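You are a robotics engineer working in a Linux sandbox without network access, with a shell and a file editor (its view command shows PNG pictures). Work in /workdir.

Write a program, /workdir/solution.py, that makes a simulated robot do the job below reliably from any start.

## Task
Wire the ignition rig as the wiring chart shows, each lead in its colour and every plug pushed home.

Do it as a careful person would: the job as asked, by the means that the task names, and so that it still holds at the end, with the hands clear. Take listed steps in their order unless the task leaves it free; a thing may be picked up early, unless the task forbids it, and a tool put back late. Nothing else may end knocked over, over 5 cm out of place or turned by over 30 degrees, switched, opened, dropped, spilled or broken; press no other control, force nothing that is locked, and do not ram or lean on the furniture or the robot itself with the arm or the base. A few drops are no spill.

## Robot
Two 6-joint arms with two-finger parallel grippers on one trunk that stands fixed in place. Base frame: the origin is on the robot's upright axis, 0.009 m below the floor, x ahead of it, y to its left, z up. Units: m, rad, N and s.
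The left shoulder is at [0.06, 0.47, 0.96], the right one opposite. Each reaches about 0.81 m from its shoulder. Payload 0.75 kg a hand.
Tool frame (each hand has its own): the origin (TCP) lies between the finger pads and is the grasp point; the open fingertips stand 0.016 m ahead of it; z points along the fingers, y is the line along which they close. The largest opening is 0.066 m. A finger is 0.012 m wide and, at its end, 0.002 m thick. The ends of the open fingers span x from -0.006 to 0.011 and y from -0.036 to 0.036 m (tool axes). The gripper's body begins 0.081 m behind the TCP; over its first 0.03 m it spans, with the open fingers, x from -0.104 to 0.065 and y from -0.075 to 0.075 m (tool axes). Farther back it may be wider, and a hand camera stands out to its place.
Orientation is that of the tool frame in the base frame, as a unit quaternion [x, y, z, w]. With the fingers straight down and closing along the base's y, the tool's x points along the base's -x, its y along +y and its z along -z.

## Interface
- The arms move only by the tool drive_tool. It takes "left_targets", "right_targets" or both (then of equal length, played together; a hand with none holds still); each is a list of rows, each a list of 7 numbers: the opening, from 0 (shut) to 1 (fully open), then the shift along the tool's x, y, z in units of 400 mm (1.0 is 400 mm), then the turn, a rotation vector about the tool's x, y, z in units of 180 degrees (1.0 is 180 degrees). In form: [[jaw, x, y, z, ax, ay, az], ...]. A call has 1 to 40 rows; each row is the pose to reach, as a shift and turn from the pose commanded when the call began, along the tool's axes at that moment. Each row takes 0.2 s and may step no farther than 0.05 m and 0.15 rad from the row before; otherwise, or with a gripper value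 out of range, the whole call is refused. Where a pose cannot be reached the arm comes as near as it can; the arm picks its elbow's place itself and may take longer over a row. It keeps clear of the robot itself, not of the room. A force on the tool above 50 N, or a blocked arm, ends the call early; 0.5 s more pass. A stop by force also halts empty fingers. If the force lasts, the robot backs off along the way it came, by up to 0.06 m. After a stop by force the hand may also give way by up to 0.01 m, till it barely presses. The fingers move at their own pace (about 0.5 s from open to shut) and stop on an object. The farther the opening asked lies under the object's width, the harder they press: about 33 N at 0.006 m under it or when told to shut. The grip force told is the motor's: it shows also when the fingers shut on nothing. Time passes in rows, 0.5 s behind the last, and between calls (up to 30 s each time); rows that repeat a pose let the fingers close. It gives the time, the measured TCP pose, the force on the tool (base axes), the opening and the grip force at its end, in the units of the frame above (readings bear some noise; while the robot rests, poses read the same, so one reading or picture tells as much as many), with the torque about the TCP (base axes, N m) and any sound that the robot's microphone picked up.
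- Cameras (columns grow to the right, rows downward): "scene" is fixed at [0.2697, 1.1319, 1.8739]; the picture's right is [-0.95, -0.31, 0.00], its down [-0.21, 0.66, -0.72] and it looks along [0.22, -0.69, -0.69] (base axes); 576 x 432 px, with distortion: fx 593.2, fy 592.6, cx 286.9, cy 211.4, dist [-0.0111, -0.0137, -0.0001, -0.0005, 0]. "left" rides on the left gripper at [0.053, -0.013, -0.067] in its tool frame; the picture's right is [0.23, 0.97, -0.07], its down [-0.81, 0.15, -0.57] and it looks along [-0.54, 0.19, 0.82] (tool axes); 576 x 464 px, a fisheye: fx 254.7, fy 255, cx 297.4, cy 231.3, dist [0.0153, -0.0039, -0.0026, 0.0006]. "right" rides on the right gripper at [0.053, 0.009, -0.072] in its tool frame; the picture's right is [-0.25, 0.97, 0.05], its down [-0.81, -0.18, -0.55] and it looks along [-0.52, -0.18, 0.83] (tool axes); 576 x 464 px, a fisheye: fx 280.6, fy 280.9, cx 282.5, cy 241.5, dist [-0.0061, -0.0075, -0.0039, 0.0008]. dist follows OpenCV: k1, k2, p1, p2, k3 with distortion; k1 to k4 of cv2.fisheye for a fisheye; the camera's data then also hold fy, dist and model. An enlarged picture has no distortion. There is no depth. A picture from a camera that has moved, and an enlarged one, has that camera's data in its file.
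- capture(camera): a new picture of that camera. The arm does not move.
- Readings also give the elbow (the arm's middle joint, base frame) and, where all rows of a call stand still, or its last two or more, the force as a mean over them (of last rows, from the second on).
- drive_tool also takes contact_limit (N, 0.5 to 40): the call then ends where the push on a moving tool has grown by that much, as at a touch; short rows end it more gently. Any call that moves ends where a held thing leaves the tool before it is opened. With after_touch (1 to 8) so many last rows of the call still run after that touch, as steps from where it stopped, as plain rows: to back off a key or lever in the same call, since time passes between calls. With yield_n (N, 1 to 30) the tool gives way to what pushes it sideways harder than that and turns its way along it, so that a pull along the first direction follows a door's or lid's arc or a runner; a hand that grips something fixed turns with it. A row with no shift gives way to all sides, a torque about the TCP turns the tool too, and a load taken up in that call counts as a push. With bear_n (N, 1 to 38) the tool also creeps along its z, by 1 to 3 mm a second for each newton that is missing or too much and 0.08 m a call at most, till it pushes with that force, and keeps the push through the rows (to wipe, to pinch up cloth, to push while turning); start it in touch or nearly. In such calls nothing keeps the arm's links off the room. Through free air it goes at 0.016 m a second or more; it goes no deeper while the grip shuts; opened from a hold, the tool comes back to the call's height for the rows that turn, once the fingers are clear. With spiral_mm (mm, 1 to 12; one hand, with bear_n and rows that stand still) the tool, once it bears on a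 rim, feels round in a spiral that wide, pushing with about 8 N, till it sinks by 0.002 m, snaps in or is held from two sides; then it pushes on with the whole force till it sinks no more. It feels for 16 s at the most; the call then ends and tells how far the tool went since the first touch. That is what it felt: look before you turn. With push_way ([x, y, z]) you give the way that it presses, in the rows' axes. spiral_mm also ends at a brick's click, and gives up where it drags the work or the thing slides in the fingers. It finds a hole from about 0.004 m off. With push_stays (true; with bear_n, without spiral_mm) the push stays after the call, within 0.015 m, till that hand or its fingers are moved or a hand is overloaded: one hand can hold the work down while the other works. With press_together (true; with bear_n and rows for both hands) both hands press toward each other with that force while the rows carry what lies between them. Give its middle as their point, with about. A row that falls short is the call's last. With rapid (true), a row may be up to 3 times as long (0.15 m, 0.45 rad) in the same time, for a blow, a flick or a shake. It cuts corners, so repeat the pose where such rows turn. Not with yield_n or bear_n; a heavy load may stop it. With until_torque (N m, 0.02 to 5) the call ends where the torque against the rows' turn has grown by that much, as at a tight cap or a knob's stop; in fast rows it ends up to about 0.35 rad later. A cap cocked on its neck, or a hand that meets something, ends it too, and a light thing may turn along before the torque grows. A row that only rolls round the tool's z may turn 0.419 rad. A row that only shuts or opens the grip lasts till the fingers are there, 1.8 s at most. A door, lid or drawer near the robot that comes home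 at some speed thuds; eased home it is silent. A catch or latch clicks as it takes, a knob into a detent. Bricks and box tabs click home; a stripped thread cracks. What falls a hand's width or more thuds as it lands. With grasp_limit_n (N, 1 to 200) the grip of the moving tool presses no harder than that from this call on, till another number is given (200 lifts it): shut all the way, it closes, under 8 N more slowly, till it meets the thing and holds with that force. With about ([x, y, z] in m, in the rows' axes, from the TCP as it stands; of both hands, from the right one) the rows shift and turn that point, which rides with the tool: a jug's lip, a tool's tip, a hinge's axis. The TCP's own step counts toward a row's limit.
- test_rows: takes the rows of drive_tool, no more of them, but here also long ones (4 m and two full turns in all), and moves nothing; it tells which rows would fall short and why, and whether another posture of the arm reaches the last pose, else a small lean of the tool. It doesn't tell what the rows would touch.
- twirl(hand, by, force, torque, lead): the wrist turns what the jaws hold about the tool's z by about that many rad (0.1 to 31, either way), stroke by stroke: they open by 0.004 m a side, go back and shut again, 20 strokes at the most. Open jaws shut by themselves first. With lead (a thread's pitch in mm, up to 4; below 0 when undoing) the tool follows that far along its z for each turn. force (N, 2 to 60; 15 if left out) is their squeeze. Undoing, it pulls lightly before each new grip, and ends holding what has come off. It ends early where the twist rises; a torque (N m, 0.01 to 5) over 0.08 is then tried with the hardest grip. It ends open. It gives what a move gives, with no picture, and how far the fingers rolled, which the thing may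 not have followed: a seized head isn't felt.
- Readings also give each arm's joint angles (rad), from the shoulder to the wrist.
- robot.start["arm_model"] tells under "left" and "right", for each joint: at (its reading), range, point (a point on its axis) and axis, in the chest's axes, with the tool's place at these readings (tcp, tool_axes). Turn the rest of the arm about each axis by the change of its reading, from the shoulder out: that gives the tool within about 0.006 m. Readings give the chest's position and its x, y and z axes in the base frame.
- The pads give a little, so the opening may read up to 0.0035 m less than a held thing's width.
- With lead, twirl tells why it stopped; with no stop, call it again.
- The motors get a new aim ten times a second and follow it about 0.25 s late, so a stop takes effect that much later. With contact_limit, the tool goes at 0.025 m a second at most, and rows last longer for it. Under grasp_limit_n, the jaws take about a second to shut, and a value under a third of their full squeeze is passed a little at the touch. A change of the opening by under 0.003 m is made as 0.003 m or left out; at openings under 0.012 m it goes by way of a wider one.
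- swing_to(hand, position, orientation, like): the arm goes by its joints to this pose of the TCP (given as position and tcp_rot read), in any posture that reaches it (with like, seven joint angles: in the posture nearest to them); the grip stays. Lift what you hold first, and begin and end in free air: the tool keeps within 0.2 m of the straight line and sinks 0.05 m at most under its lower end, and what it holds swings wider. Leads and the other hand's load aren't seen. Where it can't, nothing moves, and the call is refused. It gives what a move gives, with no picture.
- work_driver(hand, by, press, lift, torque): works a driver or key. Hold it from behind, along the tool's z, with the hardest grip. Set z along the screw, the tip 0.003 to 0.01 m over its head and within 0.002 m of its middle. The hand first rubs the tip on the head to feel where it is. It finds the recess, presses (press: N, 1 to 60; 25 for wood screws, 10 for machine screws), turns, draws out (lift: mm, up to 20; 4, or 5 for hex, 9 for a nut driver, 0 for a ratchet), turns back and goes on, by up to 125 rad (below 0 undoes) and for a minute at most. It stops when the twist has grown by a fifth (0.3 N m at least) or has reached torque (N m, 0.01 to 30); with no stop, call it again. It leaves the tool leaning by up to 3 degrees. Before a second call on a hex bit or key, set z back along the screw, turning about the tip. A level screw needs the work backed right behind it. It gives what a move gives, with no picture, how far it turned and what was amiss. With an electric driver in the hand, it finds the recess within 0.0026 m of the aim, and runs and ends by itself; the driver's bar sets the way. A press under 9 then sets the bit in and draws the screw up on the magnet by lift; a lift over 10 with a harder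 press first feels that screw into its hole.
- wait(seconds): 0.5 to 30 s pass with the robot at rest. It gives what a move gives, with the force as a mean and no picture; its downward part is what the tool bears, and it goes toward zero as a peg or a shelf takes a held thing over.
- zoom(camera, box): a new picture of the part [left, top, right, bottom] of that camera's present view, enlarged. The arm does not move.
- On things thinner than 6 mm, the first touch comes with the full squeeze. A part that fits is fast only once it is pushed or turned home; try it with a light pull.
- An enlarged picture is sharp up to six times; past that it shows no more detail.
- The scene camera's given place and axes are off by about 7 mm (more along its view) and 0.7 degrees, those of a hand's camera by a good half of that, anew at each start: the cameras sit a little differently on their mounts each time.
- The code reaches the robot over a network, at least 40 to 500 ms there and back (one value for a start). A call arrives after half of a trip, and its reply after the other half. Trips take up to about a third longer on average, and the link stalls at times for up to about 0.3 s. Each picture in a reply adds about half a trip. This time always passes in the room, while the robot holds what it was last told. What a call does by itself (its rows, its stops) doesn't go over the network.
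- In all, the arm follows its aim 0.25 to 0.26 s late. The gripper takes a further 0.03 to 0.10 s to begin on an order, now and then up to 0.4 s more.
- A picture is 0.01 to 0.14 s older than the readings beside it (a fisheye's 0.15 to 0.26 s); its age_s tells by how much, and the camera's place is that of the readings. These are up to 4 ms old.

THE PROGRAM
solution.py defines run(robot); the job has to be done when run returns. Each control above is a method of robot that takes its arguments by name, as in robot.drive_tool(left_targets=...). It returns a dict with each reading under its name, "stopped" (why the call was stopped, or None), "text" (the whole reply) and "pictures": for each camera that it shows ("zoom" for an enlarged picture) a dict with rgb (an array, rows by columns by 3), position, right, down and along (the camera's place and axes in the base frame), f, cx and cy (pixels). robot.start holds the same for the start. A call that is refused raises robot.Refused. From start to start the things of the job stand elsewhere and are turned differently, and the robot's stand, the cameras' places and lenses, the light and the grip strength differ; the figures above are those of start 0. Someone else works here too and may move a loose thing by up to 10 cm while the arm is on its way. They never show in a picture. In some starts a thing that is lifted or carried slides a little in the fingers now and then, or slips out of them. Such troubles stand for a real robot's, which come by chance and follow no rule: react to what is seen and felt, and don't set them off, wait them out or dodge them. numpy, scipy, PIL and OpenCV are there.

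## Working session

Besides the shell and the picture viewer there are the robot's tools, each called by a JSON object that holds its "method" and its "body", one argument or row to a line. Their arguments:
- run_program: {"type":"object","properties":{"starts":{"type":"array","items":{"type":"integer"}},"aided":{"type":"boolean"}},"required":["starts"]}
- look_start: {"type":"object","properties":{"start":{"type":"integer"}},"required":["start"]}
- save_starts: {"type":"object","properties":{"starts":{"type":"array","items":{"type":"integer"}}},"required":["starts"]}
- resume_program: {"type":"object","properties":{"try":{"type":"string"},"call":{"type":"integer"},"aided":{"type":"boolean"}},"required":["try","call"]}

Start 0 reads:
time_s: 0.0
left_position: [0.2951, 0.197, 1.1206]
left_tcp_rot: [0.0, 1.0, 0.009, -0.007]
left_wrist_force: [0.4, 0.5, -0.1]
left_torque: [0.02, 0.04, -0.02]
left_opening: 0.066
left_finger_force: 0.1
left_joint angles: [0.86, 0.04, 0.0, 1.319, 0.0, 1.805, 0.859]
left_elbow: [0.107, 0.4159, 1.257]
right_position: [0.2845, -0.0452, 1.0454]
right_tcp_rot: [-0.004, 1.0, -0.011, -0.006]
right_wrist_force: [0.0, 0.1, -1.2]
right_torque: [0.04, 0.01, 0.03]
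right_opening: 0.066
right_finger_force: 0.1
right_joint angles: [1.084, 0.469, 0.0, 0.951, 0.002, 1.745, 1.077]
right_elbow: [0.1479, -0.3028, 1.2009]
chest position: [0.0001, 0.0001, 0.9601]
chest axes: [[1.0, 0.0, 0.0], [0.0, 1.0, 0.0], [0.0, 0.0, 1.0]]
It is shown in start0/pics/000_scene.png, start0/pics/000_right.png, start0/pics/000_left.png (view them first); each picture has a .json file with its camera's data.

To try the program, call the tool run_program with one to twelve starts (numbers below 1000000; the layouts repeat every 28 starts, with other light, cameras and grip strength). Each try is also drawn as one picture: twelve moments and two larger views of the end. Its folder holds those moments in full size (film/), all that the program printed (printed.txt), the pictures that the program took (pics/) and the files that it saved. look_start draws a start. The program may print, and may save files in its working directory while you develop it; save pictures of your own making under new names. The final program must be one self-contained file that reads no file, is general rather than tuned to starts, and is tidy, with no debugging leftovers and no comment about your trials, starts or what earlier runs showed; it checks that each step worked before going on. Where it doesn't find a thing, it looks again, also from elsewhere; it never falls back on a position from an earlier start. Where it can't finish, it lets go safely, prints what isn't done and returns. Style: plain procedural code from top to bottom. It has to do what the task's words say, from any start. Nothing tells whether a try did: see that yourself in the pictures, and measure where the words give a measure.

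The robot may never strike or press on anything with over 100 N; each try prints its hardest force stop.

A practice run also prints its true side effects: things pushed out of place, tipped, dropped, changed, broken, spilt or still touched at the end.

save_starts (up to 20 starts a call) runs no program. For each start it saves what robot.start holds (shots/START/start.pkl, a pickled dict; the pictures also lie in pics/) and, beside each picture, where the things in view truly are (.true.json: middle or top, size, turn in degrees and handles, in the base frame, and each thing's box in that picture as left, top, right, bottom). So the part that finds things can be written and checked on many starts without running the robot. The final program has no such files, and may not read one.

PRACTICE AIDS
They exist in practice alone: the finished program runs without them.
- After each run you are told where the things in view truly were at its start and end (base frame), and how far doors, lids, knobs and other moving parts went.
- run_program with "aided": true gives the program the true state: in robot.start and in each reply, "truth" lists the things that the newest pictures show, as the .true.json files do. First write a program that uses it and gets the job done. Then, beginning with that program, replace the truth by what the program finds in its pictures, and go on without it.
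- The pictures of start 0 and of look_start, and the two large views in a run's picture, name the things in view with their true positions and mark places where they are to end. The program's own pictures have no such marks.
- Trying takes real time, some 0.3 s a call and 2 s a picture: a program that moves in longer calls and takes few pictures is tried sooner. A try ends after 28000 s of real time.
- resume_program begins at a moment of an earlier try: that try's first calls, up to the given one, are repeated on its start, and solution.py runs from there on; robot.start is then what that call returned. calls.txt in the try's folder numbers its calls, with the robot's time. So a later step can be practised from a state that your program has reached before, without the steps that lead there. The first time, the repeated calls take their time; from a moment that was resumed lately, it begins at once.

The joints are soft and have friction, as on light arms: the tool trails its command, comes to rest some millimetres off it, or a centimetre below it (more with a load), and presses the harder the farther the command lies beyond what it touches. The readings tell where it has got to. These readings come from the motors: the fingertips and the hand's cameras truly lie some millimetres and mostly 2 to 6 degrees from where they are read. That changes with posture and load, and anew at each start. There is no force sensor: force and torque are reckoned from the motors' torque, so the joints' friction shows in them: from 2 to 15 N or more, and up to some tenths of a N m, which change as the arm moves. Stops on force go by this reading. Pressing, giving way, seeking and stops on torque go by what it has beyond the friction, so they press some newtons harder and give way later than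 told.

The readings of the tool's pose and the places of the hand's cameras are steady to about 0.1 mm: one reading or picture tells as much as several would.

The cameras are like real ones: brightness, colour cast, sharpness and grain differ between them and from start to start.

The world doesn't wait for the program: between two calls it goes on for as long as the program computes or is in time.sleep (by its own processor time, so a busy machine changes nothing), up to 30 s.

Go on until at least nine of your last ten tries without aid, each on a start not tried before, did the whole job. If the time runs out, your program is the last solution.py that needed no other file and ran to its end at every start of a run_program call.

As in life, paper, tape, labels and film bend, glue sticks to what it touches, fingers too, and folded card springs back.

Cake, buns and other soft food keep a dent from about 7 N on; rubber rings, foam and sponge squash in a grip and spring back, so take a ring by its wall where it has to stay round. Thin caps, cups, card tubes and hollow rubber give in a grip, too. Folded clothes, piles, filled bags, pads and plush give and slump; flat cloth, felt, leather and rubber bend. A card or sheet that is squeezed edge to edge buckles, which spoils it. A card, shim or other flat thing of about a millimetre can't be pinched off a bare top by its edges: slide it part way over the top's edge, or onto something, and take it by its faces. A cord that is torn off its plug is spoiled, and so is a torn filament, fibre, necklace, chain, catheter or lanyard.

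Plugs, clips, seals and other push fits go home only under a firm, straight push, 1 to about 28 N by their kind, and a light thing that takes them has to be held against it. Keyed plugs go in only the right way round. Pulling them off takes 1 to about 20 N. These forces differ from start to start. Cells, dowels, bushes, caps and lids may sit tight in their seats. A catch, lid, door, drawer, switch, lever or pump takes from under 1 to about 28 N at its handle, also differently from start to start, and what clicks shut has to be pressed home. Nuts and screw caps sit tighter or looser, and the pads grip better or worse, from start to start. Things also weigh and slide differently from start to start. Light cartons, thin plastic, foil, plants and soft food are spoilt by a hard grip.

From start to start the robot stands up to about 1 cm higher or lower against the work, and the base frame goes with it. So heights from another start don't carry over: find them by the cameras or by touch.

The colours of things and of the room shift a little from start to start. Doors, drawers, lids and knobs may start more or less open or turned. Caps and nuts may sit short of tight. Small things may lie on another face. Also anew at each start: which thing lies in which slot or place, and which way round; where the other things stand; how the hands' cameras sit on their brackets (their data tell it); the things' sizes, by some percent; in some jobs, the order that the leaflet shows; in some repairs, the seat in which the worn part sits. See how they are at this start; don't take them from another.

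```bash
cd /workdir; ls -laR . | head -50; cat start0/pics/*.json; nproc; free -g; python3 -c "import cv2, scipy, numpy; print(cv2.__version__, scipy.__version__, numpy.__version__)"
```

```text
.:
total 16
drwxr-xr-x  4 agent agent 4096 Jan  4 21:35 .
drwxr-xr-x 22 root  root  4096 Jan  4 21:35 ..
drwxr-xr-x  2 agent agent 4096 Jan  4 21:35 pics
drwxr-xr-x  3 agent agent 4096 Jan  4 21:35 start0

./pics:
total 8
drwxr-xr-x 2 agent agent 4096 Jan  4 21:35 .
drwxr-xr-x 4 agent agent 4096 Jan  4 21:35 ..

./start0:
total 12
drwxr-xr-x 3 agent agent 4096 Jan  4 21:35 .
drwxr-xr-x 4 agent agent 4096 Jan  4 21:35 ..
drwxr-xr-x 2 agent agent 4096 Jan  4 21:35 pics

./start0/pics:
total 1104
drwxr-xr-x 2 agent agent   4096 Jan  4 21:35 .
drwxr-xr-x 3 agent agent   4096 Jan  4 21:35 ..
-rw-r--r-- 1 agent agent    275 Jan  1  1970 000_left.json
-rw-r--r-- 1 agent agent 378530 Jan  1  1970 000_left.png
-rw-r--r-- 1 agent agent    277 Jan  1  1970 000_right.json
-rw-r--r-- 1 agent agent 344195 Jan  1  1970 000_right.png
-rw-r--r-- 1 agent agent    279 Jan  1  1970 000_scene.json
-rw-r--r-- 1 agent agent 380717 Jan  1  1970 000_scene.png
{"position": [0.2428, 0.1826, 1.1885], "right": [-0.2297, 0.9686, 0.0945], "down": [0.8154, 0.1385, 0.5622], "along": [0.5314, 0.2062, -0.8216], "f": 254.7, "cx": 297.4, "cy": 231.3, "fy": 255.0, "dist": [0.0153, -0.0039, -0.0026, 0.0006], "model": "fisheye", "age_s": 0.231}{"position": [0.2321, -0.0363, 1.1182], "right": [0.2401, 0.9677, -0.077], "down": [0.8225, -0.1605, 0.5457], "along": [0.5157, -0.1944, -0.8344], "f": 280.6, "cx": 282.5, "cy": 241.5, "fy": 280.9, "dist": [-0.0061, -0.0075, -0.0039, 0.0008], "model": "fisheye", "age_s": 0.23}{"position": [0.2697, 1.1319, 1.8739], "right": [-0.9512, -0.3085, 0.0], "down": [-0.2141, 0.6599, -0.7202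], "along": [0.2222, -0.685, -0.6938], "f": 593.2, "cx": 286.9, "cy": 211.4, "fy": 592.6, "dist": [-0.0111, -0.0137, -0.0001, -0.0005, 0], "model": "radial", "age_s": 0.108}2
               total        used        free      shared  buff/cache   available
Mem:               3           0           3           0           0           3
Swap:              0           0           0
4.12.0 1.16.1 2.3.5
```

View /workdir/start0/pics/000_scene.png

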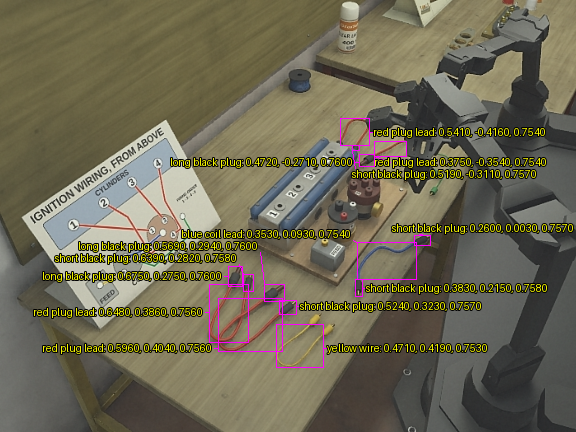

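View /workdir/start0/pics/000_right.png

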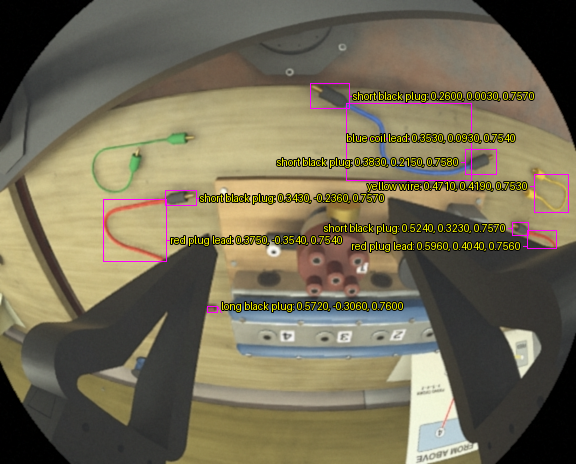

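View /workdir/start0/pics/000_left.png

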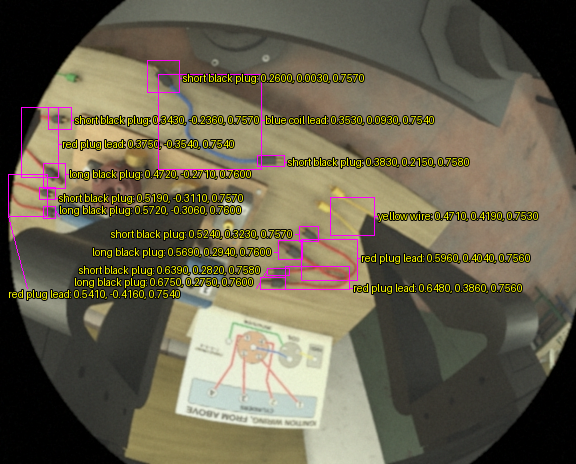

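{"method": "save_starts", "body": {
  "starts": [0,1,2,3,4,5,6,7,8,9,10,11,12,13,14,15,16,17,18,19]
}}

```text
shots/0: start.pkl, pics/000_scene.true.json, pics/000_right.true.json, pics/000_left.true.json
shots/1: start.pkl, pics/000_scene.true.json, pics/000_right.true.json, pics/000_left.true.json
shots/2: start.pkl, pics/000_scene.true.json, pics/000_right.true.json, pics/000_left.true.json
shots/3: start.pkl, pics/000_scene.true.json, pics/000_right.true.json, pics/000_left.true.json
shots/4: start.pkl, pics/000_scene.true.json, pics/000_right.true.json, pics/000_left.true.json
shots/5: start.pkl, pics/000_scene.true.json, pics/000_right.true.json, pics/000_left.true.json
shots/6: start.pkl, pics/000_scene.true.json, pics/000_right.true.json, pics/000_left.true.json
shots/7: start.pkl, pics/000_scene.true.json, pics/000_right.true.json, pics/000_left.true.json
shots/8: start.pkl, pics/000_scene.true.json, pics/000_right.true.json, pics/000_left.true.json
shots/9: start.pkl, pics/000_scene.true.json, pics/000_right.true.json, pics/000_left.true.json
shots/10: start.pkl, pics/000_scene.true.json, pics/000_right.true.json, pics/000_left.true.json
shots/11: start.pkl, pics/000_scene.true.json, pics/000_right.true.json, pics/000_left.true.json
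shots/12: start.pkl, pics/000_scene.true.json, pics/000_right.true.json, pics/000_left.true.json
shots/13: start.pkl, pics/000_scene.true.json, pics/000_right.true.json, pics/000_left.true.json
shots/14: start.pkl, pics/000_scene.true.json, pics/000_right.true.json, pics/000_left.true.json
shots/15: start.pkl, pics/000_scene.true.json, pics/000_right.true.json, pics/000_left.true.json
shots/16: start.pkl, pics/000_scene.true.json, pics/000_right.true.json, pics/000_left.true.json
shots/17: start.pkl, pics/000_scene.true.json, pics/000_right.true.json, pics/000_left.true.json
shots/18: start.pkl, pics/000_scene.true.json, pics/000_right.true.json, pics/000_left.true.json
shots/19: start.pkl, pics/000_scene.true.json, pics/000_right.true.json, pics/000_left.true.json
```

```bash
cd /workdir; ls -R shots/0; for f in shots/0/pics/*.true.json; do echo $f; python3 -c "
import json,sys
d=json.load(open('$f'))
if isinstance(d,dict):
    for k,v in d.items():
        if isinstance(v,list):
            print(k)
            for x in v: print('  ',x)
        else: print(k,v)
else:
    for x in d: print(x)
"; done; python3 -c "
import pickle
d=pickle.load(open('shots/0/start.pkl','rb'))
for k,v in d.items():
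    if k!='pictures': print(k,':',v)
for k,v in d['pictures'].items():
    print(k,{a:(b if a!='rgb' else b.shape) for a,b in v.items()})
"
```

```text
shots/0:
pics
start.pkl

shots/0/pics:
000_left.json
000_left.png
000_left.true.json
000_right.json
000_right.png
000_right.true.json
000_scene.json
000_scene.png
000_scene.true.json
shots/0/pics/000_left.true.json
time_s 0.0
things
   {'name': 'red plug lead', 'centre': [0.648, 0.386, 0.756], 'corners': [[0.674, 0.303, 0.76], [0.663, 0.452, 0.759], [0.625, 0.452, 0.758], [0.636, 0.304, 0.757]], 'top_z': 0.76, 'box': [285, 266, 349, 289]}
   {'name': 'short black plug', 'centre': [0.639, 0.282, 0.758], 'size': [0.017, 0.017, 0.049], 'yaw': 172.0, 'tilt': 90, 'foot_top_z': [0.749, 0.766], 'box': [267, 268, 289, 275]}
   {'name': 'long black plug', 'centre': [0.675, 0.275, 0.76], 'size': [0.022, 0.022, 0.06], 'yaw': -175.0, 'tilt': 90, 'foot_top_z': [0.749, 0.771], 'box': [260, 277, 285, 289]}
   {'name': 'red plug lead', 'centre': [0.596, 0.404, 0.756], 'corners': [[0.643, 0.455, 0.753], [0.609, 0.472, 0.752], [0.535, 0.343, 0.757], [0.582, 0.319, 0.762]], 'top_z': 0.763, 'box': [301, 239, 357, 280]}
   {'name': 'short black plug', 'centre': [0.524, 0.323, 0.757], 'size': [0.017, 0.017, 0.049], 'yaw': 134.0, 'tilt': 90, 'foot_top_z': [0.749, 0.766], 'box': [299, 226, 318, 241]}
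   {'name': 'long black plug', 'centre': [0.569, 0.294, 0.76], 'size': [0.022, 0.022, 0.06], 'yaw': -117.0, 'tilt': 86, 'foot_top_z': [0.747, 0.773], 'box': [278, 240, 302, 259]}
   {'name': 'red plug lead', 'centre': [0.375, -0.354, 0.754], 'corners': [[0.459, -0.296, 0.76], [0.341, -0.259, 0.757], [0.335, -0.402, 0.752], [0.381, -0.416, 0.752]], 'top_z': 0.76, 'box': [21, 107, 58, 177]}
   {'name': 'short black plug', 'centre': [0.343, -0.236, 0.757], 'size': [0.017, 0.017, 0.049], 'yaw': 157.0, 'tilt': 90, 'foot_top_z': [0.749, 0.766], 'box': [48, 107, 71, 129]}
   {'name': 'long black plug', 'centre': [0.472, -0.271, 0.76], 'size': [0.022, 0.022, 0.06], 'yaw': -25.0, 'tilt': 90, 'foot_top_z': [0.749, 0.771], 'box': [43, 163, 65, 188]}
   {'name': 'red plug lead', 'centre': [0.541, -0.416, 0.754], 'corners': [[0.562, -0.476, 0.752], [0.57, -0.334, 0.76], [0.518, -0.333, 0.757], [0.521, -0.481, 0.752]], 'top_z': 0.76, 'box': [8, 174, 47, 216]}
   {'name': 'short black plug', 'centre': [0.519, -0.311, 0.757], 'size': [0.017, 0.017, 0.049], 'yaw': 63.0, 'tilt': 90, 'foot_top_z': [0.749, 0.766], 'box': [39, 187, 55, 199]}
   {'name': 'long black plug', 'centre': [0.572, -0.306, 0.76], 'size': [0.022, 0.022, 0.06], 'yaw': 130.0, 'tilt': 90, 'foot_top_z': [0.749, 0.771], 'box': [43, 206, 55, 218]}
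   {'name': 'blue coil lead', 'centre': [0.353, 0.093, 0.754], 'corners': [[0.389, 0.185, 0.758], [0.387, 0.193, 0.758], [0.275, 0.02, 0.758], [0.275, 0.02, 0.758]], 'top_z': 0.758, 'box': [158, 74, 261, 169]}
   {'name': 'short black plug', 'centre': [0.383, 0.215, 0.758], 'size': [0.017, 0.017, 0.049], 'yaw': -79.0, 'tilt': 88, 'foot_top_z': [0.749, 0.767], 'box': [257, 155, 284, 166]}
   {'name': 'short black plug', 'centre': [0.26, 0.003, 0.757], 'size': [0.017, 0.017, 0.049], 'yaw': -53.0, 'tilt': 90, 'foot_top_z': [0.749, 0.766], 'box': [147, 60, 179, 92]}
   {'name': 'yellow wire', 'centre': [0.471, 0.419, 0.753], 'corners': [[0.508, 0.452, 0.751], [0.474, 0.468, 0.751], [0.427, 0.369, 0.757], [0.461, 0.352, 0.757]], 'top_z': 0.757, 'box': [330, 197, 374, 235]}
shots/0/pics/000_right.true.json
time_s 0.0
things
   {'name': 'red plug lead', 'centre': [0.648, 0.386, 0.756], 'corners': [[0.674, 0.303, 0.76], [0.663, 0.452, 0.759], [0.625, 0.452, 0.758], [0.636, 0.304, 0.757]], 'top_z': 0.76}
   {'name': 'short black plug', 'centre': [0.639, 0.282, 0.758], 'size': [0.017, 0.017, 0.049], 'yaw': 172.0, 'tilt': 90, 'foot_top_z': [0.749, 0.766]}
   {'name': 'long black plug', 'centre': [0.675, 0.275, 0.76], 'size': [0.022, 0.022, 0.06], 'yaw': -175.0, 'tilt': 90, 'foot_top_z': [0.749, 0.771]}
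   {'name': 'red plug lead', 'centre': [0.596, 0.404, 0.756], 'corners': [[0.643, 0.455, 0.753], [0.609, 0.472, 0.752], [0.535, 0.343, 0.757], [0.582, 0.319, 0.762]], 'top_z': 0.763, 'box': [527, 230, 556, 248]}
   {'name': 'short black plug', 'centre': [0.524, 0.323, 0.757], 'size': [0.017, 0.017, 0.049], 'yaw': 134.0, 'tilt': 90, 'foot_top_z': [0.749, 0.766], 'box': [512, 222, 528, 235]}
   {'name': 'long black plug', 'centre': [0.569, 0.294, 0.76], 'size': [0.022, 0.022, 0.06], 'yaw': -117.0, 'tilt': 86, 'foot_top_z': [0.747, 0.773]}
   {'name': 'red plug lead', 'centre': [0.375, -0.354, 0.754], 'corners': [[0.459, -0.296, 0.76], [0.341, -0.259, 0.757], [0.335, -0.402, 0.752], [0.381, -0.416, 0.752]], 'top_z': 0.76, 'box': [103, 199, 166, 261]}
   {'name': 'short black plug', 'centre': [0.343, -0.236, 0.757], 'size': [0.017, 0.017, 0.049], 'yaw': 157.0, 'tilt': 90, 'foot_top_z': [0.749, 0.766], 'box': [165, 190, 196, 205]}
   {'name': 'long black plug', 'centre': [0.472, -0.271, 0.76], 'size': [0.022, 0.022, 0.06], 'yaw': -25.0, 'tilt': 90, 'foot_top_z': [0.749, 0.771]}
   {'name': 'red plug lead', 'centre': [0.541, -0.416, 0.754], 'corners': [[0.562, -0.476, 0.752], [0.57, -0.334, 0.76], [0.518, -0.333, 0.757], [0.521, -0.481, 0.752]], 'top_z': 0.76}
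   {'name': 'short black plug', 'centre': [0.519, -0.311, 0.757], 'size': [0.017, 0.017, 0.049], 'yaw': 63.0, 'tilt': 90, 'foot_top_z': [0.749, 0.766]}
   {'name': 'long black plug', 'centre': [0.572, -0.306, 0.76], 'size': [0.022, 0.022, 0.06], 'yaw': 130.0, 'tilt': 90, 'foot_top_z': [0.749, 0.771], 'box': [207, 306, 217, 312]}
   {'name': 'blue coil lead', 'centre': [0.353, 0.093, 0.754], 'corners': [[0.389, 0.185, 0.758], [0.387, 0.193, 0.758], [0.275, 0.02, 0.758], [0.275, 0.02, 0.758]], 'top_z': 0.758, 'box': [346, 103, 471, 180]}
   {'name': 'short black plug', 'centre': [0.383, 0.215, 0.758], 'size': [0.017, 0.017, 0.049], 'yaw': -79.0, 'tilt': 88, 'foot_top_z': [0.749, 0.767], 'box': [465, 149, 496, 174]}
   {'name': 'short black plug', 'centre': [0.26, 0.003, 0.757], 'size': [0.017, 0.017, 0.049], 'yaw': -53.0, 'tilt': 90, 'foot_top_z': [0.749, 0.766], 'box': [310, 83, 349, 108]}
   {'name': 'yellow wire', 'centre': [0.471, 0.419, 0.753], 'corners': [[0.508, 0.452, 0.751], [0.474, 0.468, 0.751], [0.427, 0.369, 0.757], [0.461, 0.352, 0.757]], 'top_z': 0.757, 'box': [534, 174, 568, 212]}
shots/0/pics/000_scene.true.json
time_s 0.0
things
   {'name': 'red plug lead', 'centre': [0.648, 0.386, 0.756], 'corners': [[0.674, 0.303, 0.76], [0.663, 0.452, 0.759], [0.625, 0.452, 0.758], [0.636, 0.304, 0.757]], 'top_z': 0.76, 'box': [209, 284, 248, 342]}
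   {'name': 'short black plug', 'centre': [0.639, 0.282, 0.758], 'size': [0.017, 0.017, 0.049], 'yaw': 172.0, 'tilt': 90, 'foot_top_z': [0.749, 0.766], 'box': [243, 274, 253, 291]}
   {'name': 'long black plug', 'centre': [0.675, 0.275, 0.76], 'size': [0.022, 0.022, 0.06], 'yaw': -175.0, 'tilt': 90, 'foot_top_z': [0.749, 0.771], 'box': [228, 266, 242, 286]}
   {'name': 'red plug lead', 'centre': [0.596, 0.404, 0.756], 'corners': [[0.643, 0.455, 0.753], [0.609, 0.472, 0.752], [0.535, 0.343, 0.757], [0.582, 0.319, 0.762]], 'top_z': 0.763, 'box': [218, 298, 282, 351]}
   {'name': 'short black plug', 'centre': [0.524, 0.323, 0.757], 'size': [0.017, 0.017, 0.049], 'yaw': 134.0, 'tilt': 90, 'foot_top_z': [0.749, 0.766], 'box': [279, 300, 296, 314]}
   {'name': 'long black plug', 'centre': [0.569, 0.294, 0.76], 'size': [0.022, 0.022, 0.06], 'yaw': -117.0, 'tilt': 86, 'foot_top_z': [0.747, 0.773], 'box': [264, 284, 284, 301]}
   {'name': 'red plug lead', 'centre': [0.375, -0.354, 0.754], 'corners': [[0.459, -0.296, 0.76], [0.341, -0.259, 0.757], [0.335, -0.402, 0.752], [0.381, -0.416, 0.752]], 'top_z': 0.76, 'box': [374, 141, 406, 156]}
   {'name': 'short black plug', 'centre': [0.343, -0.236, 0.757], 'size': [0.017, 0.017, 0.049], 'yaw': 157.0, 'tilt': 90, 'foot_top_z': [0.749, 0.766]}
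   {'name': 'long black plug', 'centre': [0.472, -0.271, 0.76], 'size': [0.022, 0.022, 0.06], 'yaw': -25.0, 'tilt': 90, 'foot_top_z': [0.749, 0.771], 'box': [359, 154, 374, 166]}
   {'name': 'red plug lead', 'centre': [0.541, -0.416, 0.754], 'corners': [[0.562, -0.476, 0.752], [0.57, -0.334, 0.76], [0.518, -0.333, 0.757], [0.521, -0.481, 0.752]], 'top_z': 0.76, 'box': [340, 118, 369, 145]}
   {'name': 'short black plug', 'centre': [0.519, -0.311, 0.757], 'size': [0.017, 0.017, 0.049], 'yaw': 63.0, 'tilt': 90, 'foot_top_z': [0.749, 0.766], 'box': [352, 145, 359, 150]}
   {'name': 'long black plug', 'centre': [0.572, -0.306, 0.76], 'size': [0.022, 0.022, 0.06], 'yaw': 130.0, 'tilt': 90, 'foot_top_z': [0.749, 0.771]}
   {'name': 'blue coil lead', 'centre': [0.353, 0.093, 0.754], 'corners': [[0.389, 0.185, 0.758], [0.387, 0.193, 0.758], [0.275, 0.02, 0.758], [0.275, 0.02, 0.758]], 'top_z': 0.758, 'box': [357, 242, 416, 279]}
   {'name': 'short black plug', 'centre': [0.383, 0.215, 0.758], 'size': [0.017, 0.017, 0.049], 'yaw': -79.0, 'tilt': 88, 'foot_top_z': [0.749, 0.767], 'box': [355, 279, 362, 296]}
   {'name': 'short black plug', 'centre': [0.26, 0.003, 0.757], 'size': [0.017, 0.017, 0.049], 'yaw': -53.0, 'tilt': 90, 'foot_top_z': [0.749, 0.766], 'box': [414, 235, 430, 245]}
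   {'name': 'yellow wire', 'centre': [0.471, 0.419, 0.753], 'corners': [[0.508, 0.452, 0.751], [0.474, 0.468, 0.751], [0.427, 0.369, 0.757], [0.461, 0.352, 0.757]], 'top_z': 0.757, 'box': [276, 324, 323, 367]}
stopped : None
text : time_s: 0.0
left_position: [0.2951, 0.197, 1.1206]
left_tcp_rot: [0.0, 1.0, 0.009, -0.007]
left_wrist_force: [0.4, 0.5, -0.1]
left_torque: [0.02, 0.04, -0.02]
left_opening: 0.066
left_finger_force: 0.1
left_joint angles: [0.86, 0.04, 0.0, 1.319, 0.0, 1.805, 0.859]
left_elbow: [0.107, 0.4159, 1.257]
right_position: [0.2845, -0.0452, 1.0454]
right_tcp_rot: [-0.004, 1.0, -0.011, -0.006]
right_wrist_force: [0.0, 0.1, -1.2]
right_torque: [0.04, 0.01, 0.03]
right_opening: 0.066
right_finger_force: 0.1
right_joint angles: [1.084, 0.469, 0.0, 0.951, 0.002, 1.745, 1.077]
right_elbow: [0.1479, -0.3028, 1.2009]
chest position: [0.0001, 0.0001, 0.9601]
chest axes: [[1.0, 0.0, 0.0], [0.0, 1.0, 0.0], [0.0, 0.0, 1.0]]
time_s : 0.0
left_position : [0.2951, 0.197, 1.1206]
left_tcp_rot : [0.0, 1.0, 0.009, -0.007]
left_wrist_force : [0.4, 0.5, -0.1]
left_torque : [0.02, 0.04, -0.02]
left_opening : 0.066
left_finger_force : 0.1
left_joint angles : [0.86, 0.04, 0.0, 1.319, 0.0, 1.805, 0.859]
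left_elbow : [0.107, 0.4159, 1.257]
right_position : [0.2845, -0.0452, 1.0454]
right_tcp_rot : [-0.004, 1.0, -0.011, -0.006]
right_wrist_force : [0.0, 0.1, -1.2]
right_torque : [0.04, 0.01, 0.03]
right_opening : 0.066
right_finger_force : 0.1
right_joint angles : [1.084, 0.469, 0.0, 0.951, 0.002, 1.745, 1.077]
right_elbow : [0.1479, -0.3028, 1.2009]
chest position : [0.0001, 0.0001, 0.9601]
chest axes : [[1.0, 0.0, 0.0], [0.0, 1.0, 0.0], [0.0, 0.0, 1.0]]
arm_model : {'left': {'at': [0.85992, 0.03944, 0.0, 1.31999, 0.00017, 1.8045, 0.85818], 'range': [[-3.05433, 3.05433], [-1.81514, 1.22173], [0.0, 0.0], [0.03491, 3.10669], [-3.05433, 3.05433], [-1.8326, 2.19911], [-3.05433, 3.05433]], 'point': [[0.06, 0.47, -0.0481], [0.06, 0.47, 0.0], [0.06, 0.47, 0.0], [0.1065, 0.416, 0.2974], [0.2341, 0.2678, 0.3394], [0.2979, 0.1937, 0.3604], [0.2964, 0.1954, 0.2557]], 'axis': [[0.0, 0.0, -1.0], [0.7577, 0.6526, 0.0], [0.0, 0.0, 0.0], [0.7577, 0.6526, 0.0], [-0.638, 0.7409, -0.2099], [0.7578, 0.6525, -0.0002], [0.0147, -0.0166, 0.9998]], 'slides': [False, False, False, False, False, False, False], 'tcp': [0.2951, 0.197, 0.1607], 'tool_axes': [[-0.9999, 0.0008, 0.0139], [0.001, 0.9999, 0.0166], [-0.0139, 0.0166, -0.9998]]}, 'right': {'at': [1.08437, 0.46984, 0.0, 0.9519, 0.00122, 1.74603, 1.07634], 'range': [[-3.05433, 3.05433], [-1.81514, 1.22173], [0.0, 0.0], [0.03491, 3.10669], [-3.05433, 3.05433], [-1.8326, 2.19911], [-3.05433, 3.05433]], 'point': [[0.06, -0.47, -0.048], [0.06, -0.47, 0.0], [0.06, -0.47, 0.0], [0.1483, -0.303, 0.2405], [0.2408, -0.1281, 0.2702], [0.287, -0.0407, 0.2851], [0.2856, -0.0431, 0.1804]], 'axis': [[0.0, 0.0, 1.0], [-0.884, 0.4674, 0.0], [0.0, 0.0, 0.0], [-0.884, 0.4674, 0.0], [0.4623, 0.8742, 0.1485], [-0.8841, 0.4673, 0.0012], [-0.0133, -0.0226, -0.9997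]], 'slides': [False, False, False, False, False, False, False], 'tcp': [0.2844, -0.0452, 0.0854], 'tool_axes': [[-0.9999, -0.0073, 0.0127], [-0.0076, 0.9997, -0.0225], [-0.0125, -0.0225, -0.9997]]}}
scene {'position': array([0.2697, 1.1319, 1.8739]), 'right': array([-0.9512, -0.3085,  0.    ]), 'down': array([-0.2141,  0.6599, -0.7202]), 'along': array([ 0.2222, -0.685 , -0.6938]), 'f': 593.2, 'cx': 286.9, 'cy': 211.4, 'fy': 592.6, 'dist': array([-0.0111, -0.0137, -0.0001, -0.0005,  0.    ]), 'model': 'radial', 'age_s': 0.108, 'rgb': (432, 576, 3)}
right {'position': array([ 0.2321, -0.0363,  1.1182]), 'right': array([ 0.2401,  0.9677, -0.077 ]), 'down': array([ 0.8225, -0.1605,  0.5457]), 'along': array([ 0.5157, -0.1944, -0.8344]), 'f': 280.6, 'cx': 282.5, 'cy': 241.5, 'fy': 280.9, 'dist': array([-0.0061, -0.0075, -0.0039,  0.0008]), 'model': 'fisheye', 'age_s': 0.23, 'rgb': (464, 576, 3)}
left {'position': array([0.2428, 0.1826, 1.1885]), 'right': array([-0.2297,  0.9686,  0.0945]), 'down': array([0.8154, 0.1385, 0.5622]), 'along': array([ 0.5314,  0.2062, -0.8216]), 'f': 254.7, 'cx': 297.4, 'cy': 231.3, 'fy': 255.0, 'dist': array([ 0.0153, -0.0039, -0.0026,  0.0006]), 'model': 'fisheye', 'age_s': 0.231, 'rgb': (464, 576, 3)}
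```

{"method": "save_starts", "body": {
  "starts": [20,21,22,23,24,25,26,27,28,29,30,31,56,57,84,85]
}}

```text
shots/20: start.pkl, pics/000_scene.true.json, pics/000_right.true.json, pics/000_left.true.json
shots/21: start.pkl, pics/000_scene.true.json, pics/000_right.true.json, pics/000_left.true.json
shots/22: start.pkl, pics/000_scene.true.json, pics/000_right.true.json, pics/000_left.true.json
shots/23: start.pkl, pics/000_scene.true.json, pics/000_right.true.json, pics/000_left.true.json
shots/24: start.pkl, pics/000_scene.true.json, pics/000_right.true.json, pics/000_left.true.json
shots/25: start.pkl, pics/000_scene.true.json, pics/000_right.true.json, pics/000_left.true.json
shots/26: start.pkl, pics/000_scene.true.json, pics/000_right.true.json, pics/000_left.true.json
shots/27: start.pkl, pics/000_scene.true.json, pics/000_right.true.json, pics/000_left.true.json
shots/28: start.pkl, pics/000_scene.true.json, pics/000_right.true.json, pics/000_left.true.json
shots/29: start.pkl, pics/000_scene.true.json, pics/000_right.true.json, pics/000_left.true.json
shots/30: start.pkl, pics/000_scene.true.json, pics/000_right.true.json, pics/000_left.true.json
shots/31: start.pkl, pics/000_scene.true.json, pics/000_right.true.json, pics/000_left.true.json
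shots/56: start.pkl, pics/000_scene.true.json, pics/000_right.true.json, pics/000_left.true.json
shots/57: start.pkl, pics/000_scene.true.json, pics/000_right.true.json, pics/000_left.true.json
shots/84: start.pkl, pics/000_scene.true.json, pics/000_right.true.json, pics/000_left.true.json
shots/85: start.pkl, pics/000_scene.true.json, pics/000_right.true.json, pics/000_left.true.json
```

```bash
cd /workdir; mkdir -p dev v; cat > dev/mont.py <<'E'
import cv2, numpy as np, sys
def mont(ims, cols, scale=1.0, labels=None):
    h=max(i.shape[0] for i in ims); w=max(i.shape[1] for i in ims)
    rows=(len(ims)+cols-1)//cols
    out=np.zeros((rows*h,cols*w,3),np.uint8)
    for k,i in enumerate(ims):
        i=i.copy()
        if i.ndim==2: i=cv2.cvtColor(i,cv2.COLOR_GRAY2BGR)
        if labels: cv2.putText(i,str(labels[k]),(4,16),0,0.55,(255,255,0),2)
        out[k//cols*h:k//cols*h+i.shape[0],k%cols*w:k%cols*w+i.shape[1]]=i
    if scale!=1: out=cv2.resize(out,None,fx=scale,fy=scale,interpolation=cv2.INTER_AREA if scale<1 else cv2.INTER_CUBIC)
    return out
if __name__=='__main__':
    out=sys.argv[1]; cols=int(sys.argv[2]); sc=float(sys.argv[3]); fs=sys.argv[4:]
    cv2.imwrite(out,mont([cv2.imread(f) for f in fs],cols,sc,[f.replace('pics/','')[-24:] for f in fs]))
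E
python3 dev/mont.py v/a.png 3 1 shots/{0,1,2,3,4,5,6,7,8}/pics/000_scene.png;python3 dev/mont.py v/b.png 3 1 shots/{9,10,11,12,13,14,28,56,84}/pics/000_scene.png
```

```text
(no output)
```

View /workdir/v/a.png

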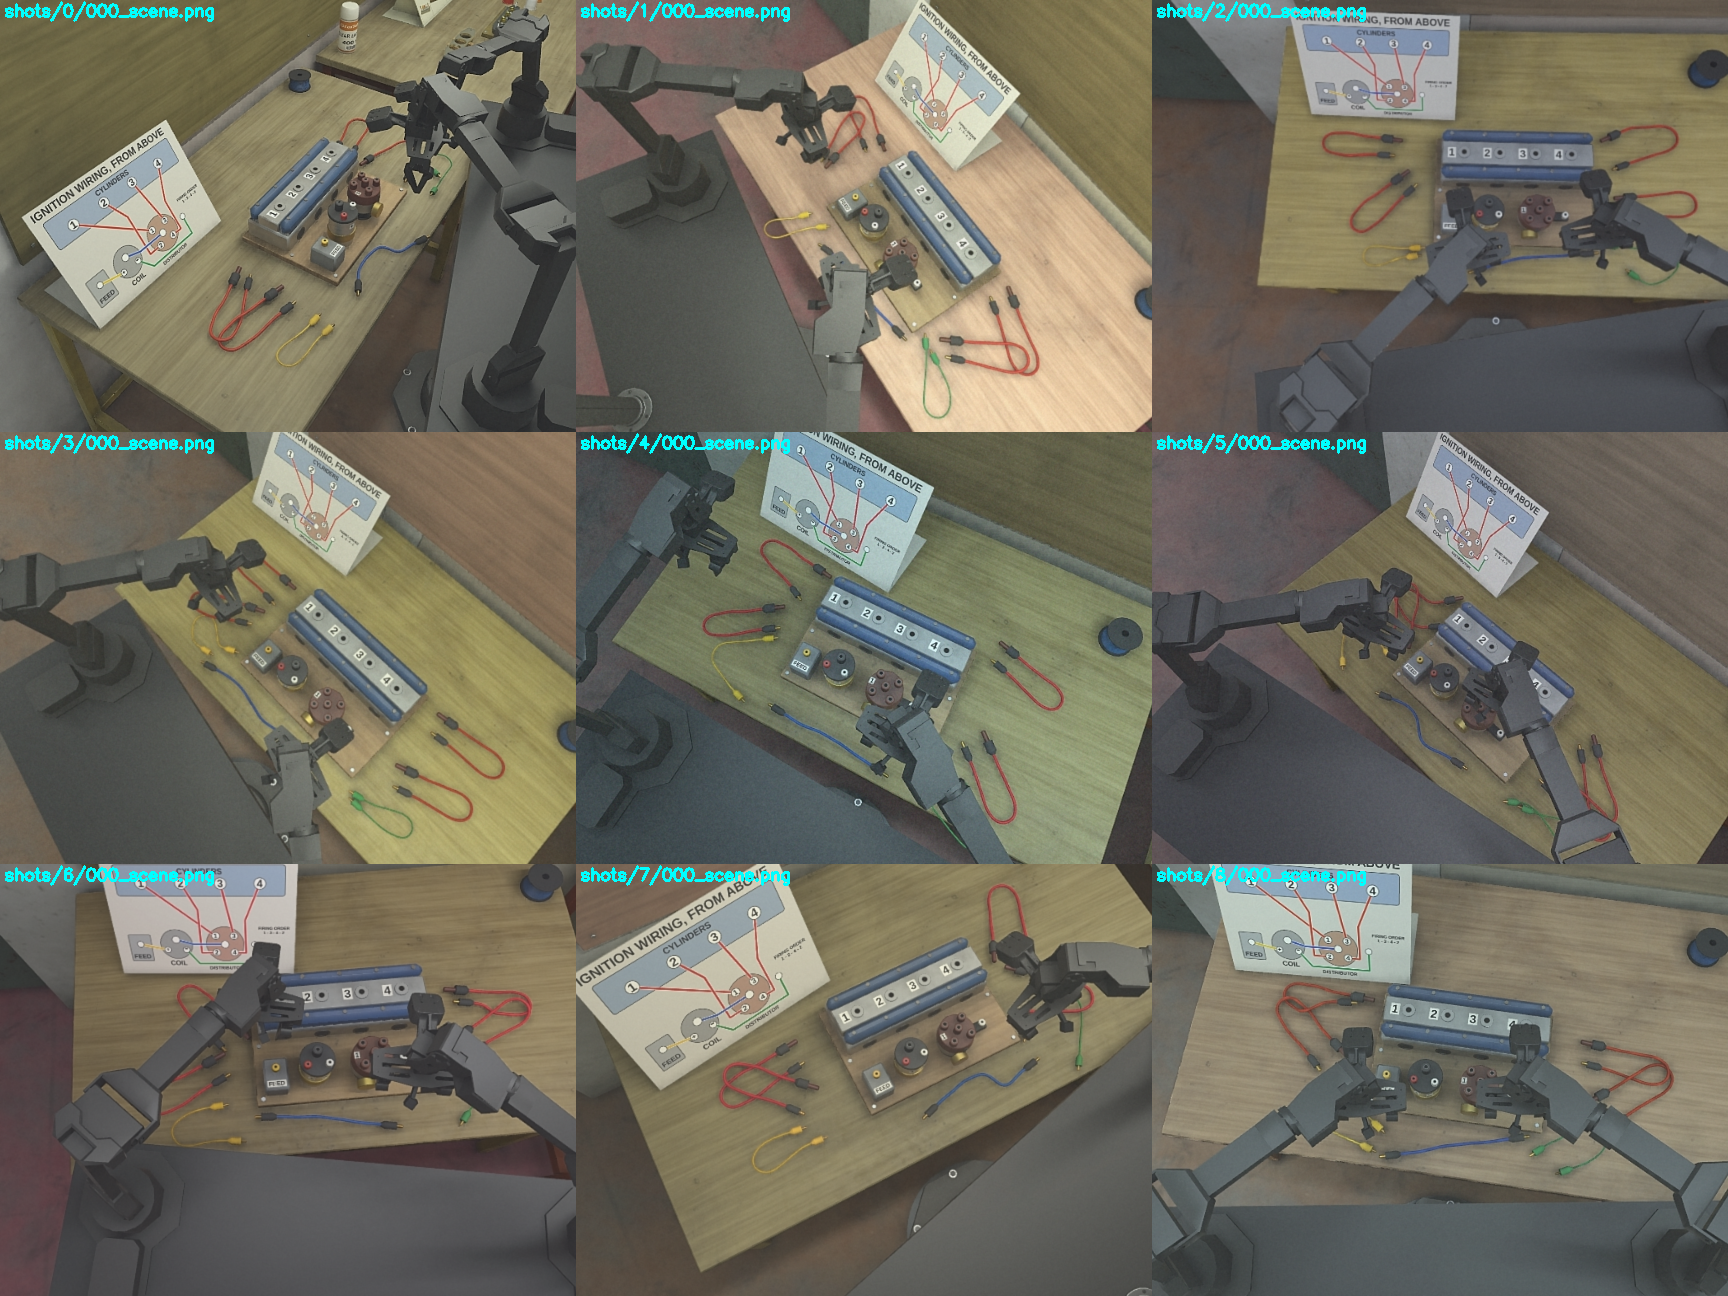

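View /workdir/v/b.png

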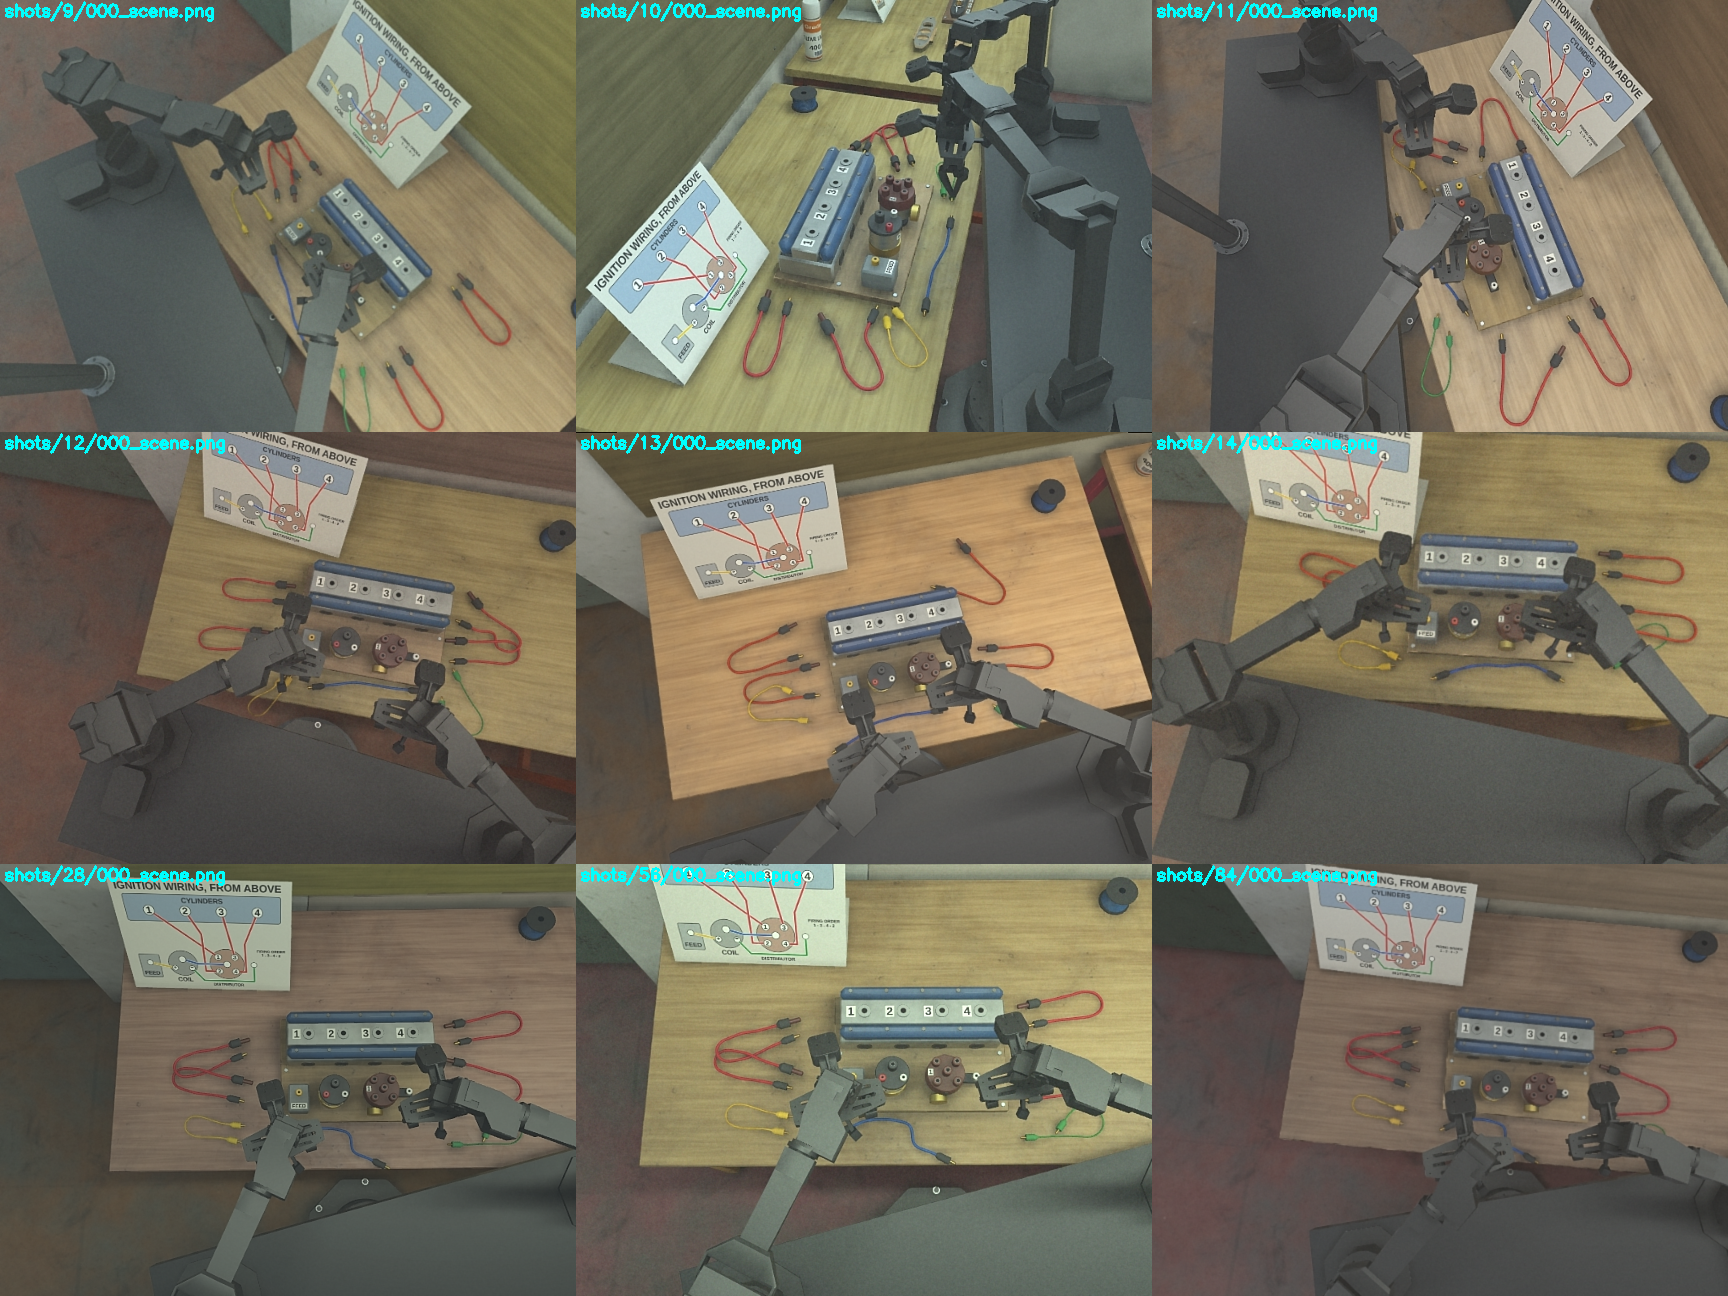

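```bash
cd /workdir; cat > solution.py <<'E'
import numpy as np, pickle, time
def run(robot):
    t=time.time()
    print(robot.start.keys())
    print([m for m in dir(robot) if not m.startswith('_')])
    for box in [[0,0,256,230],[240,60,440,250],[280,140,420,245],[130,160,260,260],[160,240,270,320],[335,180,475,270],[340,140,420,200],[280,165,360,235]]:
        r=robot.zoom(camera='scene',box=box)
        print(r['text'], {k:(v if k!='rgb' else v.shape) for k,v in r['pictures']['zoom'].items()}, time.time()-t)
    print(r.get('truth'))
E
```

```text
(no output)
```

{"method": "run_program", "body": {
  "starts": [7],
  "aided": true
}}

```text
start 7: the program ran to its end; ended at 3 s after 8 calls; force stops 0; side effects: none; picture: runs/003_start7/film.png
truly, at the start (base frame, m): red plug lead middle [0.65, 0.286, 0.743]; short black plug middle [0.613, 0.187, 0.747], turned 77.0 degrees; long black plug middle [0.663, 0.174, 0.749], turned 56.0 degrees; red plug lead middle [0.643, 0.276, 0.75]; short black plug middle [0.537, 0.249, 0.747], turned -142.0 degrees; long black plug middle [0.565, 0.195, 0.749], turned -147.0 degrees; red plug lead middle [0.353, -0.392, 0.745]; short black plug middle [0.388, -0.285, 0.747], turned 157.0 degrees; long black plug middle [0.468, -0.353, 0.749], turned 106.0 degrees; red plug lead middle [0.6, -0.444, 0.744]; long black plug middle [0.535, -0.344, 0.749], turned 75.0 degrees; blue coil lead middle [0.322, -0.1, 0.744]; short black plug middle [0.346, 0.029, 0.747], turned -4.0 degrees; short black plug middle [0.28, -0.219, 0.747], turned -158.0 degrees; yellow wire middle [0.491, 0.339, 0.742]; yellow bullet plug middle [0.453, 0.251, 0.746], turned 115.0 degrees
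truly, at the end (base frame, m): red plug lead middle [0.65, 0.286, 0.743]; short black plug middle [0.613, 0.187, 0.747], turned 77.0 degrees; long black plug middle [0.663, 0.174, 0.749], turned 56.0 degrees; red plug lead middle [0.643, 0.276, 0.75]; short black plug middle [0.537, 0.249, 0.747], turned -142.0 degrees; long black plug middle [0.565, 0.195, 0.749], turned -147.0 degrees; red plug lead middle [0.353, -0.392, 0.745]; short black plug middle [0.388, -0.285, 0.747], turned 157.0 degrees; long black plug middle [0.468, -0.353, 0.749], turned 106.0 degrees; red plug lead middle [0.6, -0.444, 0.744]; long black plug middle [0.535, -0.344, 0.749], turned 75.0 degrees; blue coil lead middle [0.322, -0.1, 0.744]; short black plug middle [0.346, 0.029, 0.747], turned -4.0 degrees; short black plug middle [0.28, -0.219, 0.747], turned -158.0 degrees; yellow wire middle [0.491, 0.339, 0.742]; yellow bullet plug middle [0.453, 0.251, 0.746], turned 115.0 degrees
, 0.749], [0.676, 0.349, 0.742], [0.638, 0.355, 0.742], [0.615, 0.208, 0.746]], 'top_z': 0.749}, {'name': 'short black plug', 'centre': [0.613, 0.187, 0.747], 'size': [0.015, 0.015, 0.045], 'yaw': 77.0, 'tilt': 91, 'foot_top_z': [0.739, 0.755]}, {'name': 'long black plug', 'centre': [0.663, 0.174, 0.749], 'size': [0.02, 0.02, 0.056], 'yaw': 56.0, 'tilt': 90, 'foot_top_z': [0.739, 0.759]}, {'name': 'red plug lead', 'centre': [0.643, 0.276, 0.75], 'corners': [[0.709, 0.294, 0.749], [0.689, 0.327, 0.749], [0.556, 0.259, 0.748], [0.587, 0.209, 0.752]], 'top_z': 0.753}, {'name': 'short black plug', 'centre': [0.537, 0.249, 0.747], 'size': [0.015, 0.015, 0.045], 'yaw': -142.0, 'tilt': 86, 'foot_top_z': [0.738, 0.756]}, {'name': 'long black plug', 'centre': [0.565, 0.195, 0.749], 'size': [0.02, 0.02, 0.056], 'yaw':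 -147.0, 'tilt': 84, 'foot_top_z': [0.736, 0.762]}, {'name': 'red plug lead', 'centre': [0.353, -0.392, 0.745], 'corners': [[0.447, -0.368, 0.749], [0.375, -0.302, 0.747], [0.294, -0.419, 0.746], [0.329, -0.451, 0.743]], 'top_z': 0.749}, {'name': 'short black plug', 'centre': [0.388, -0.285, 0.747], 'size': [0.015, 0.015, 0.045], 'yaw': 157.0, 'tilt': 89, 'foot_top_z': [0.739, 0.755]}, {'name': 'long black plug', 'centre': [0.468, -0.353, 0.749], 'size': [0.02, 0.02, 0.056], 'yaw': 106.0, 'tilt': 90, 'foot_top_z': [0.739, 0.759]}, {'name': 'red plug lead', 'centre': [0.6, -0.444, 0.744], 'corners': [[0.661, -0.458, 0.742], [0.555, -0.361, 0.749], [0.511, -0.43, 0.747], [0.636, -0.499, 0.742]], 'top_z': 0.749}, {'name': 'long black plug', 'centre': [0.535, -0.344, 0.749], 'size': [0.02, 0.02, 0.056], 'yaw': 75.0, 'tilt': 90, 'foot_top_z': [0.739, 0.759]}, {'name': 'blue coil lead', 'centre': [0.322, -0.1, 0.744], 'corners': [[0.347, 0.008, 0.747], [0.347, 0.008, 0.747], [0.281, -0.199, 0.747], [0.281, -0.199, 0.747]], 'top_z': 0.748}, {'name': 'short black plug', 'centre': [0.346, 0.029, 0.747], 'size': [0.015, 0.015, 0.045], 'yaw': -4.0, 'tilt': 89, 'foot_top_z': [0.738, 0.756]}, {'name': 'short black plug', 'centre': [0.28, -0.219, 0.747], 'size': [0.015, 0.015, 0.045], 'yaw': -158.0, 'tilt': 89, 'foot_top_z': [0.738, 0.756]}, {'name': 'yellow wire', 'centre': [0.491, 0.339, 0.742], 'corners': [[0.507, 0.288, 0.746], [0.514, 0.385, 0.741], [0.479, 0.386, 0.741], [0.459, 0.267, 0.746]], 'top_z': 0.746}, {'name': 'yellow bullet plug', 'centre': [0.453, 0.251, 0.746], 'size': [0.014, 0.014, 0.038], 'yaw': 115.0, 'tilt': 90, 'foot_top_z': [0.739, 0.753]}]
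```

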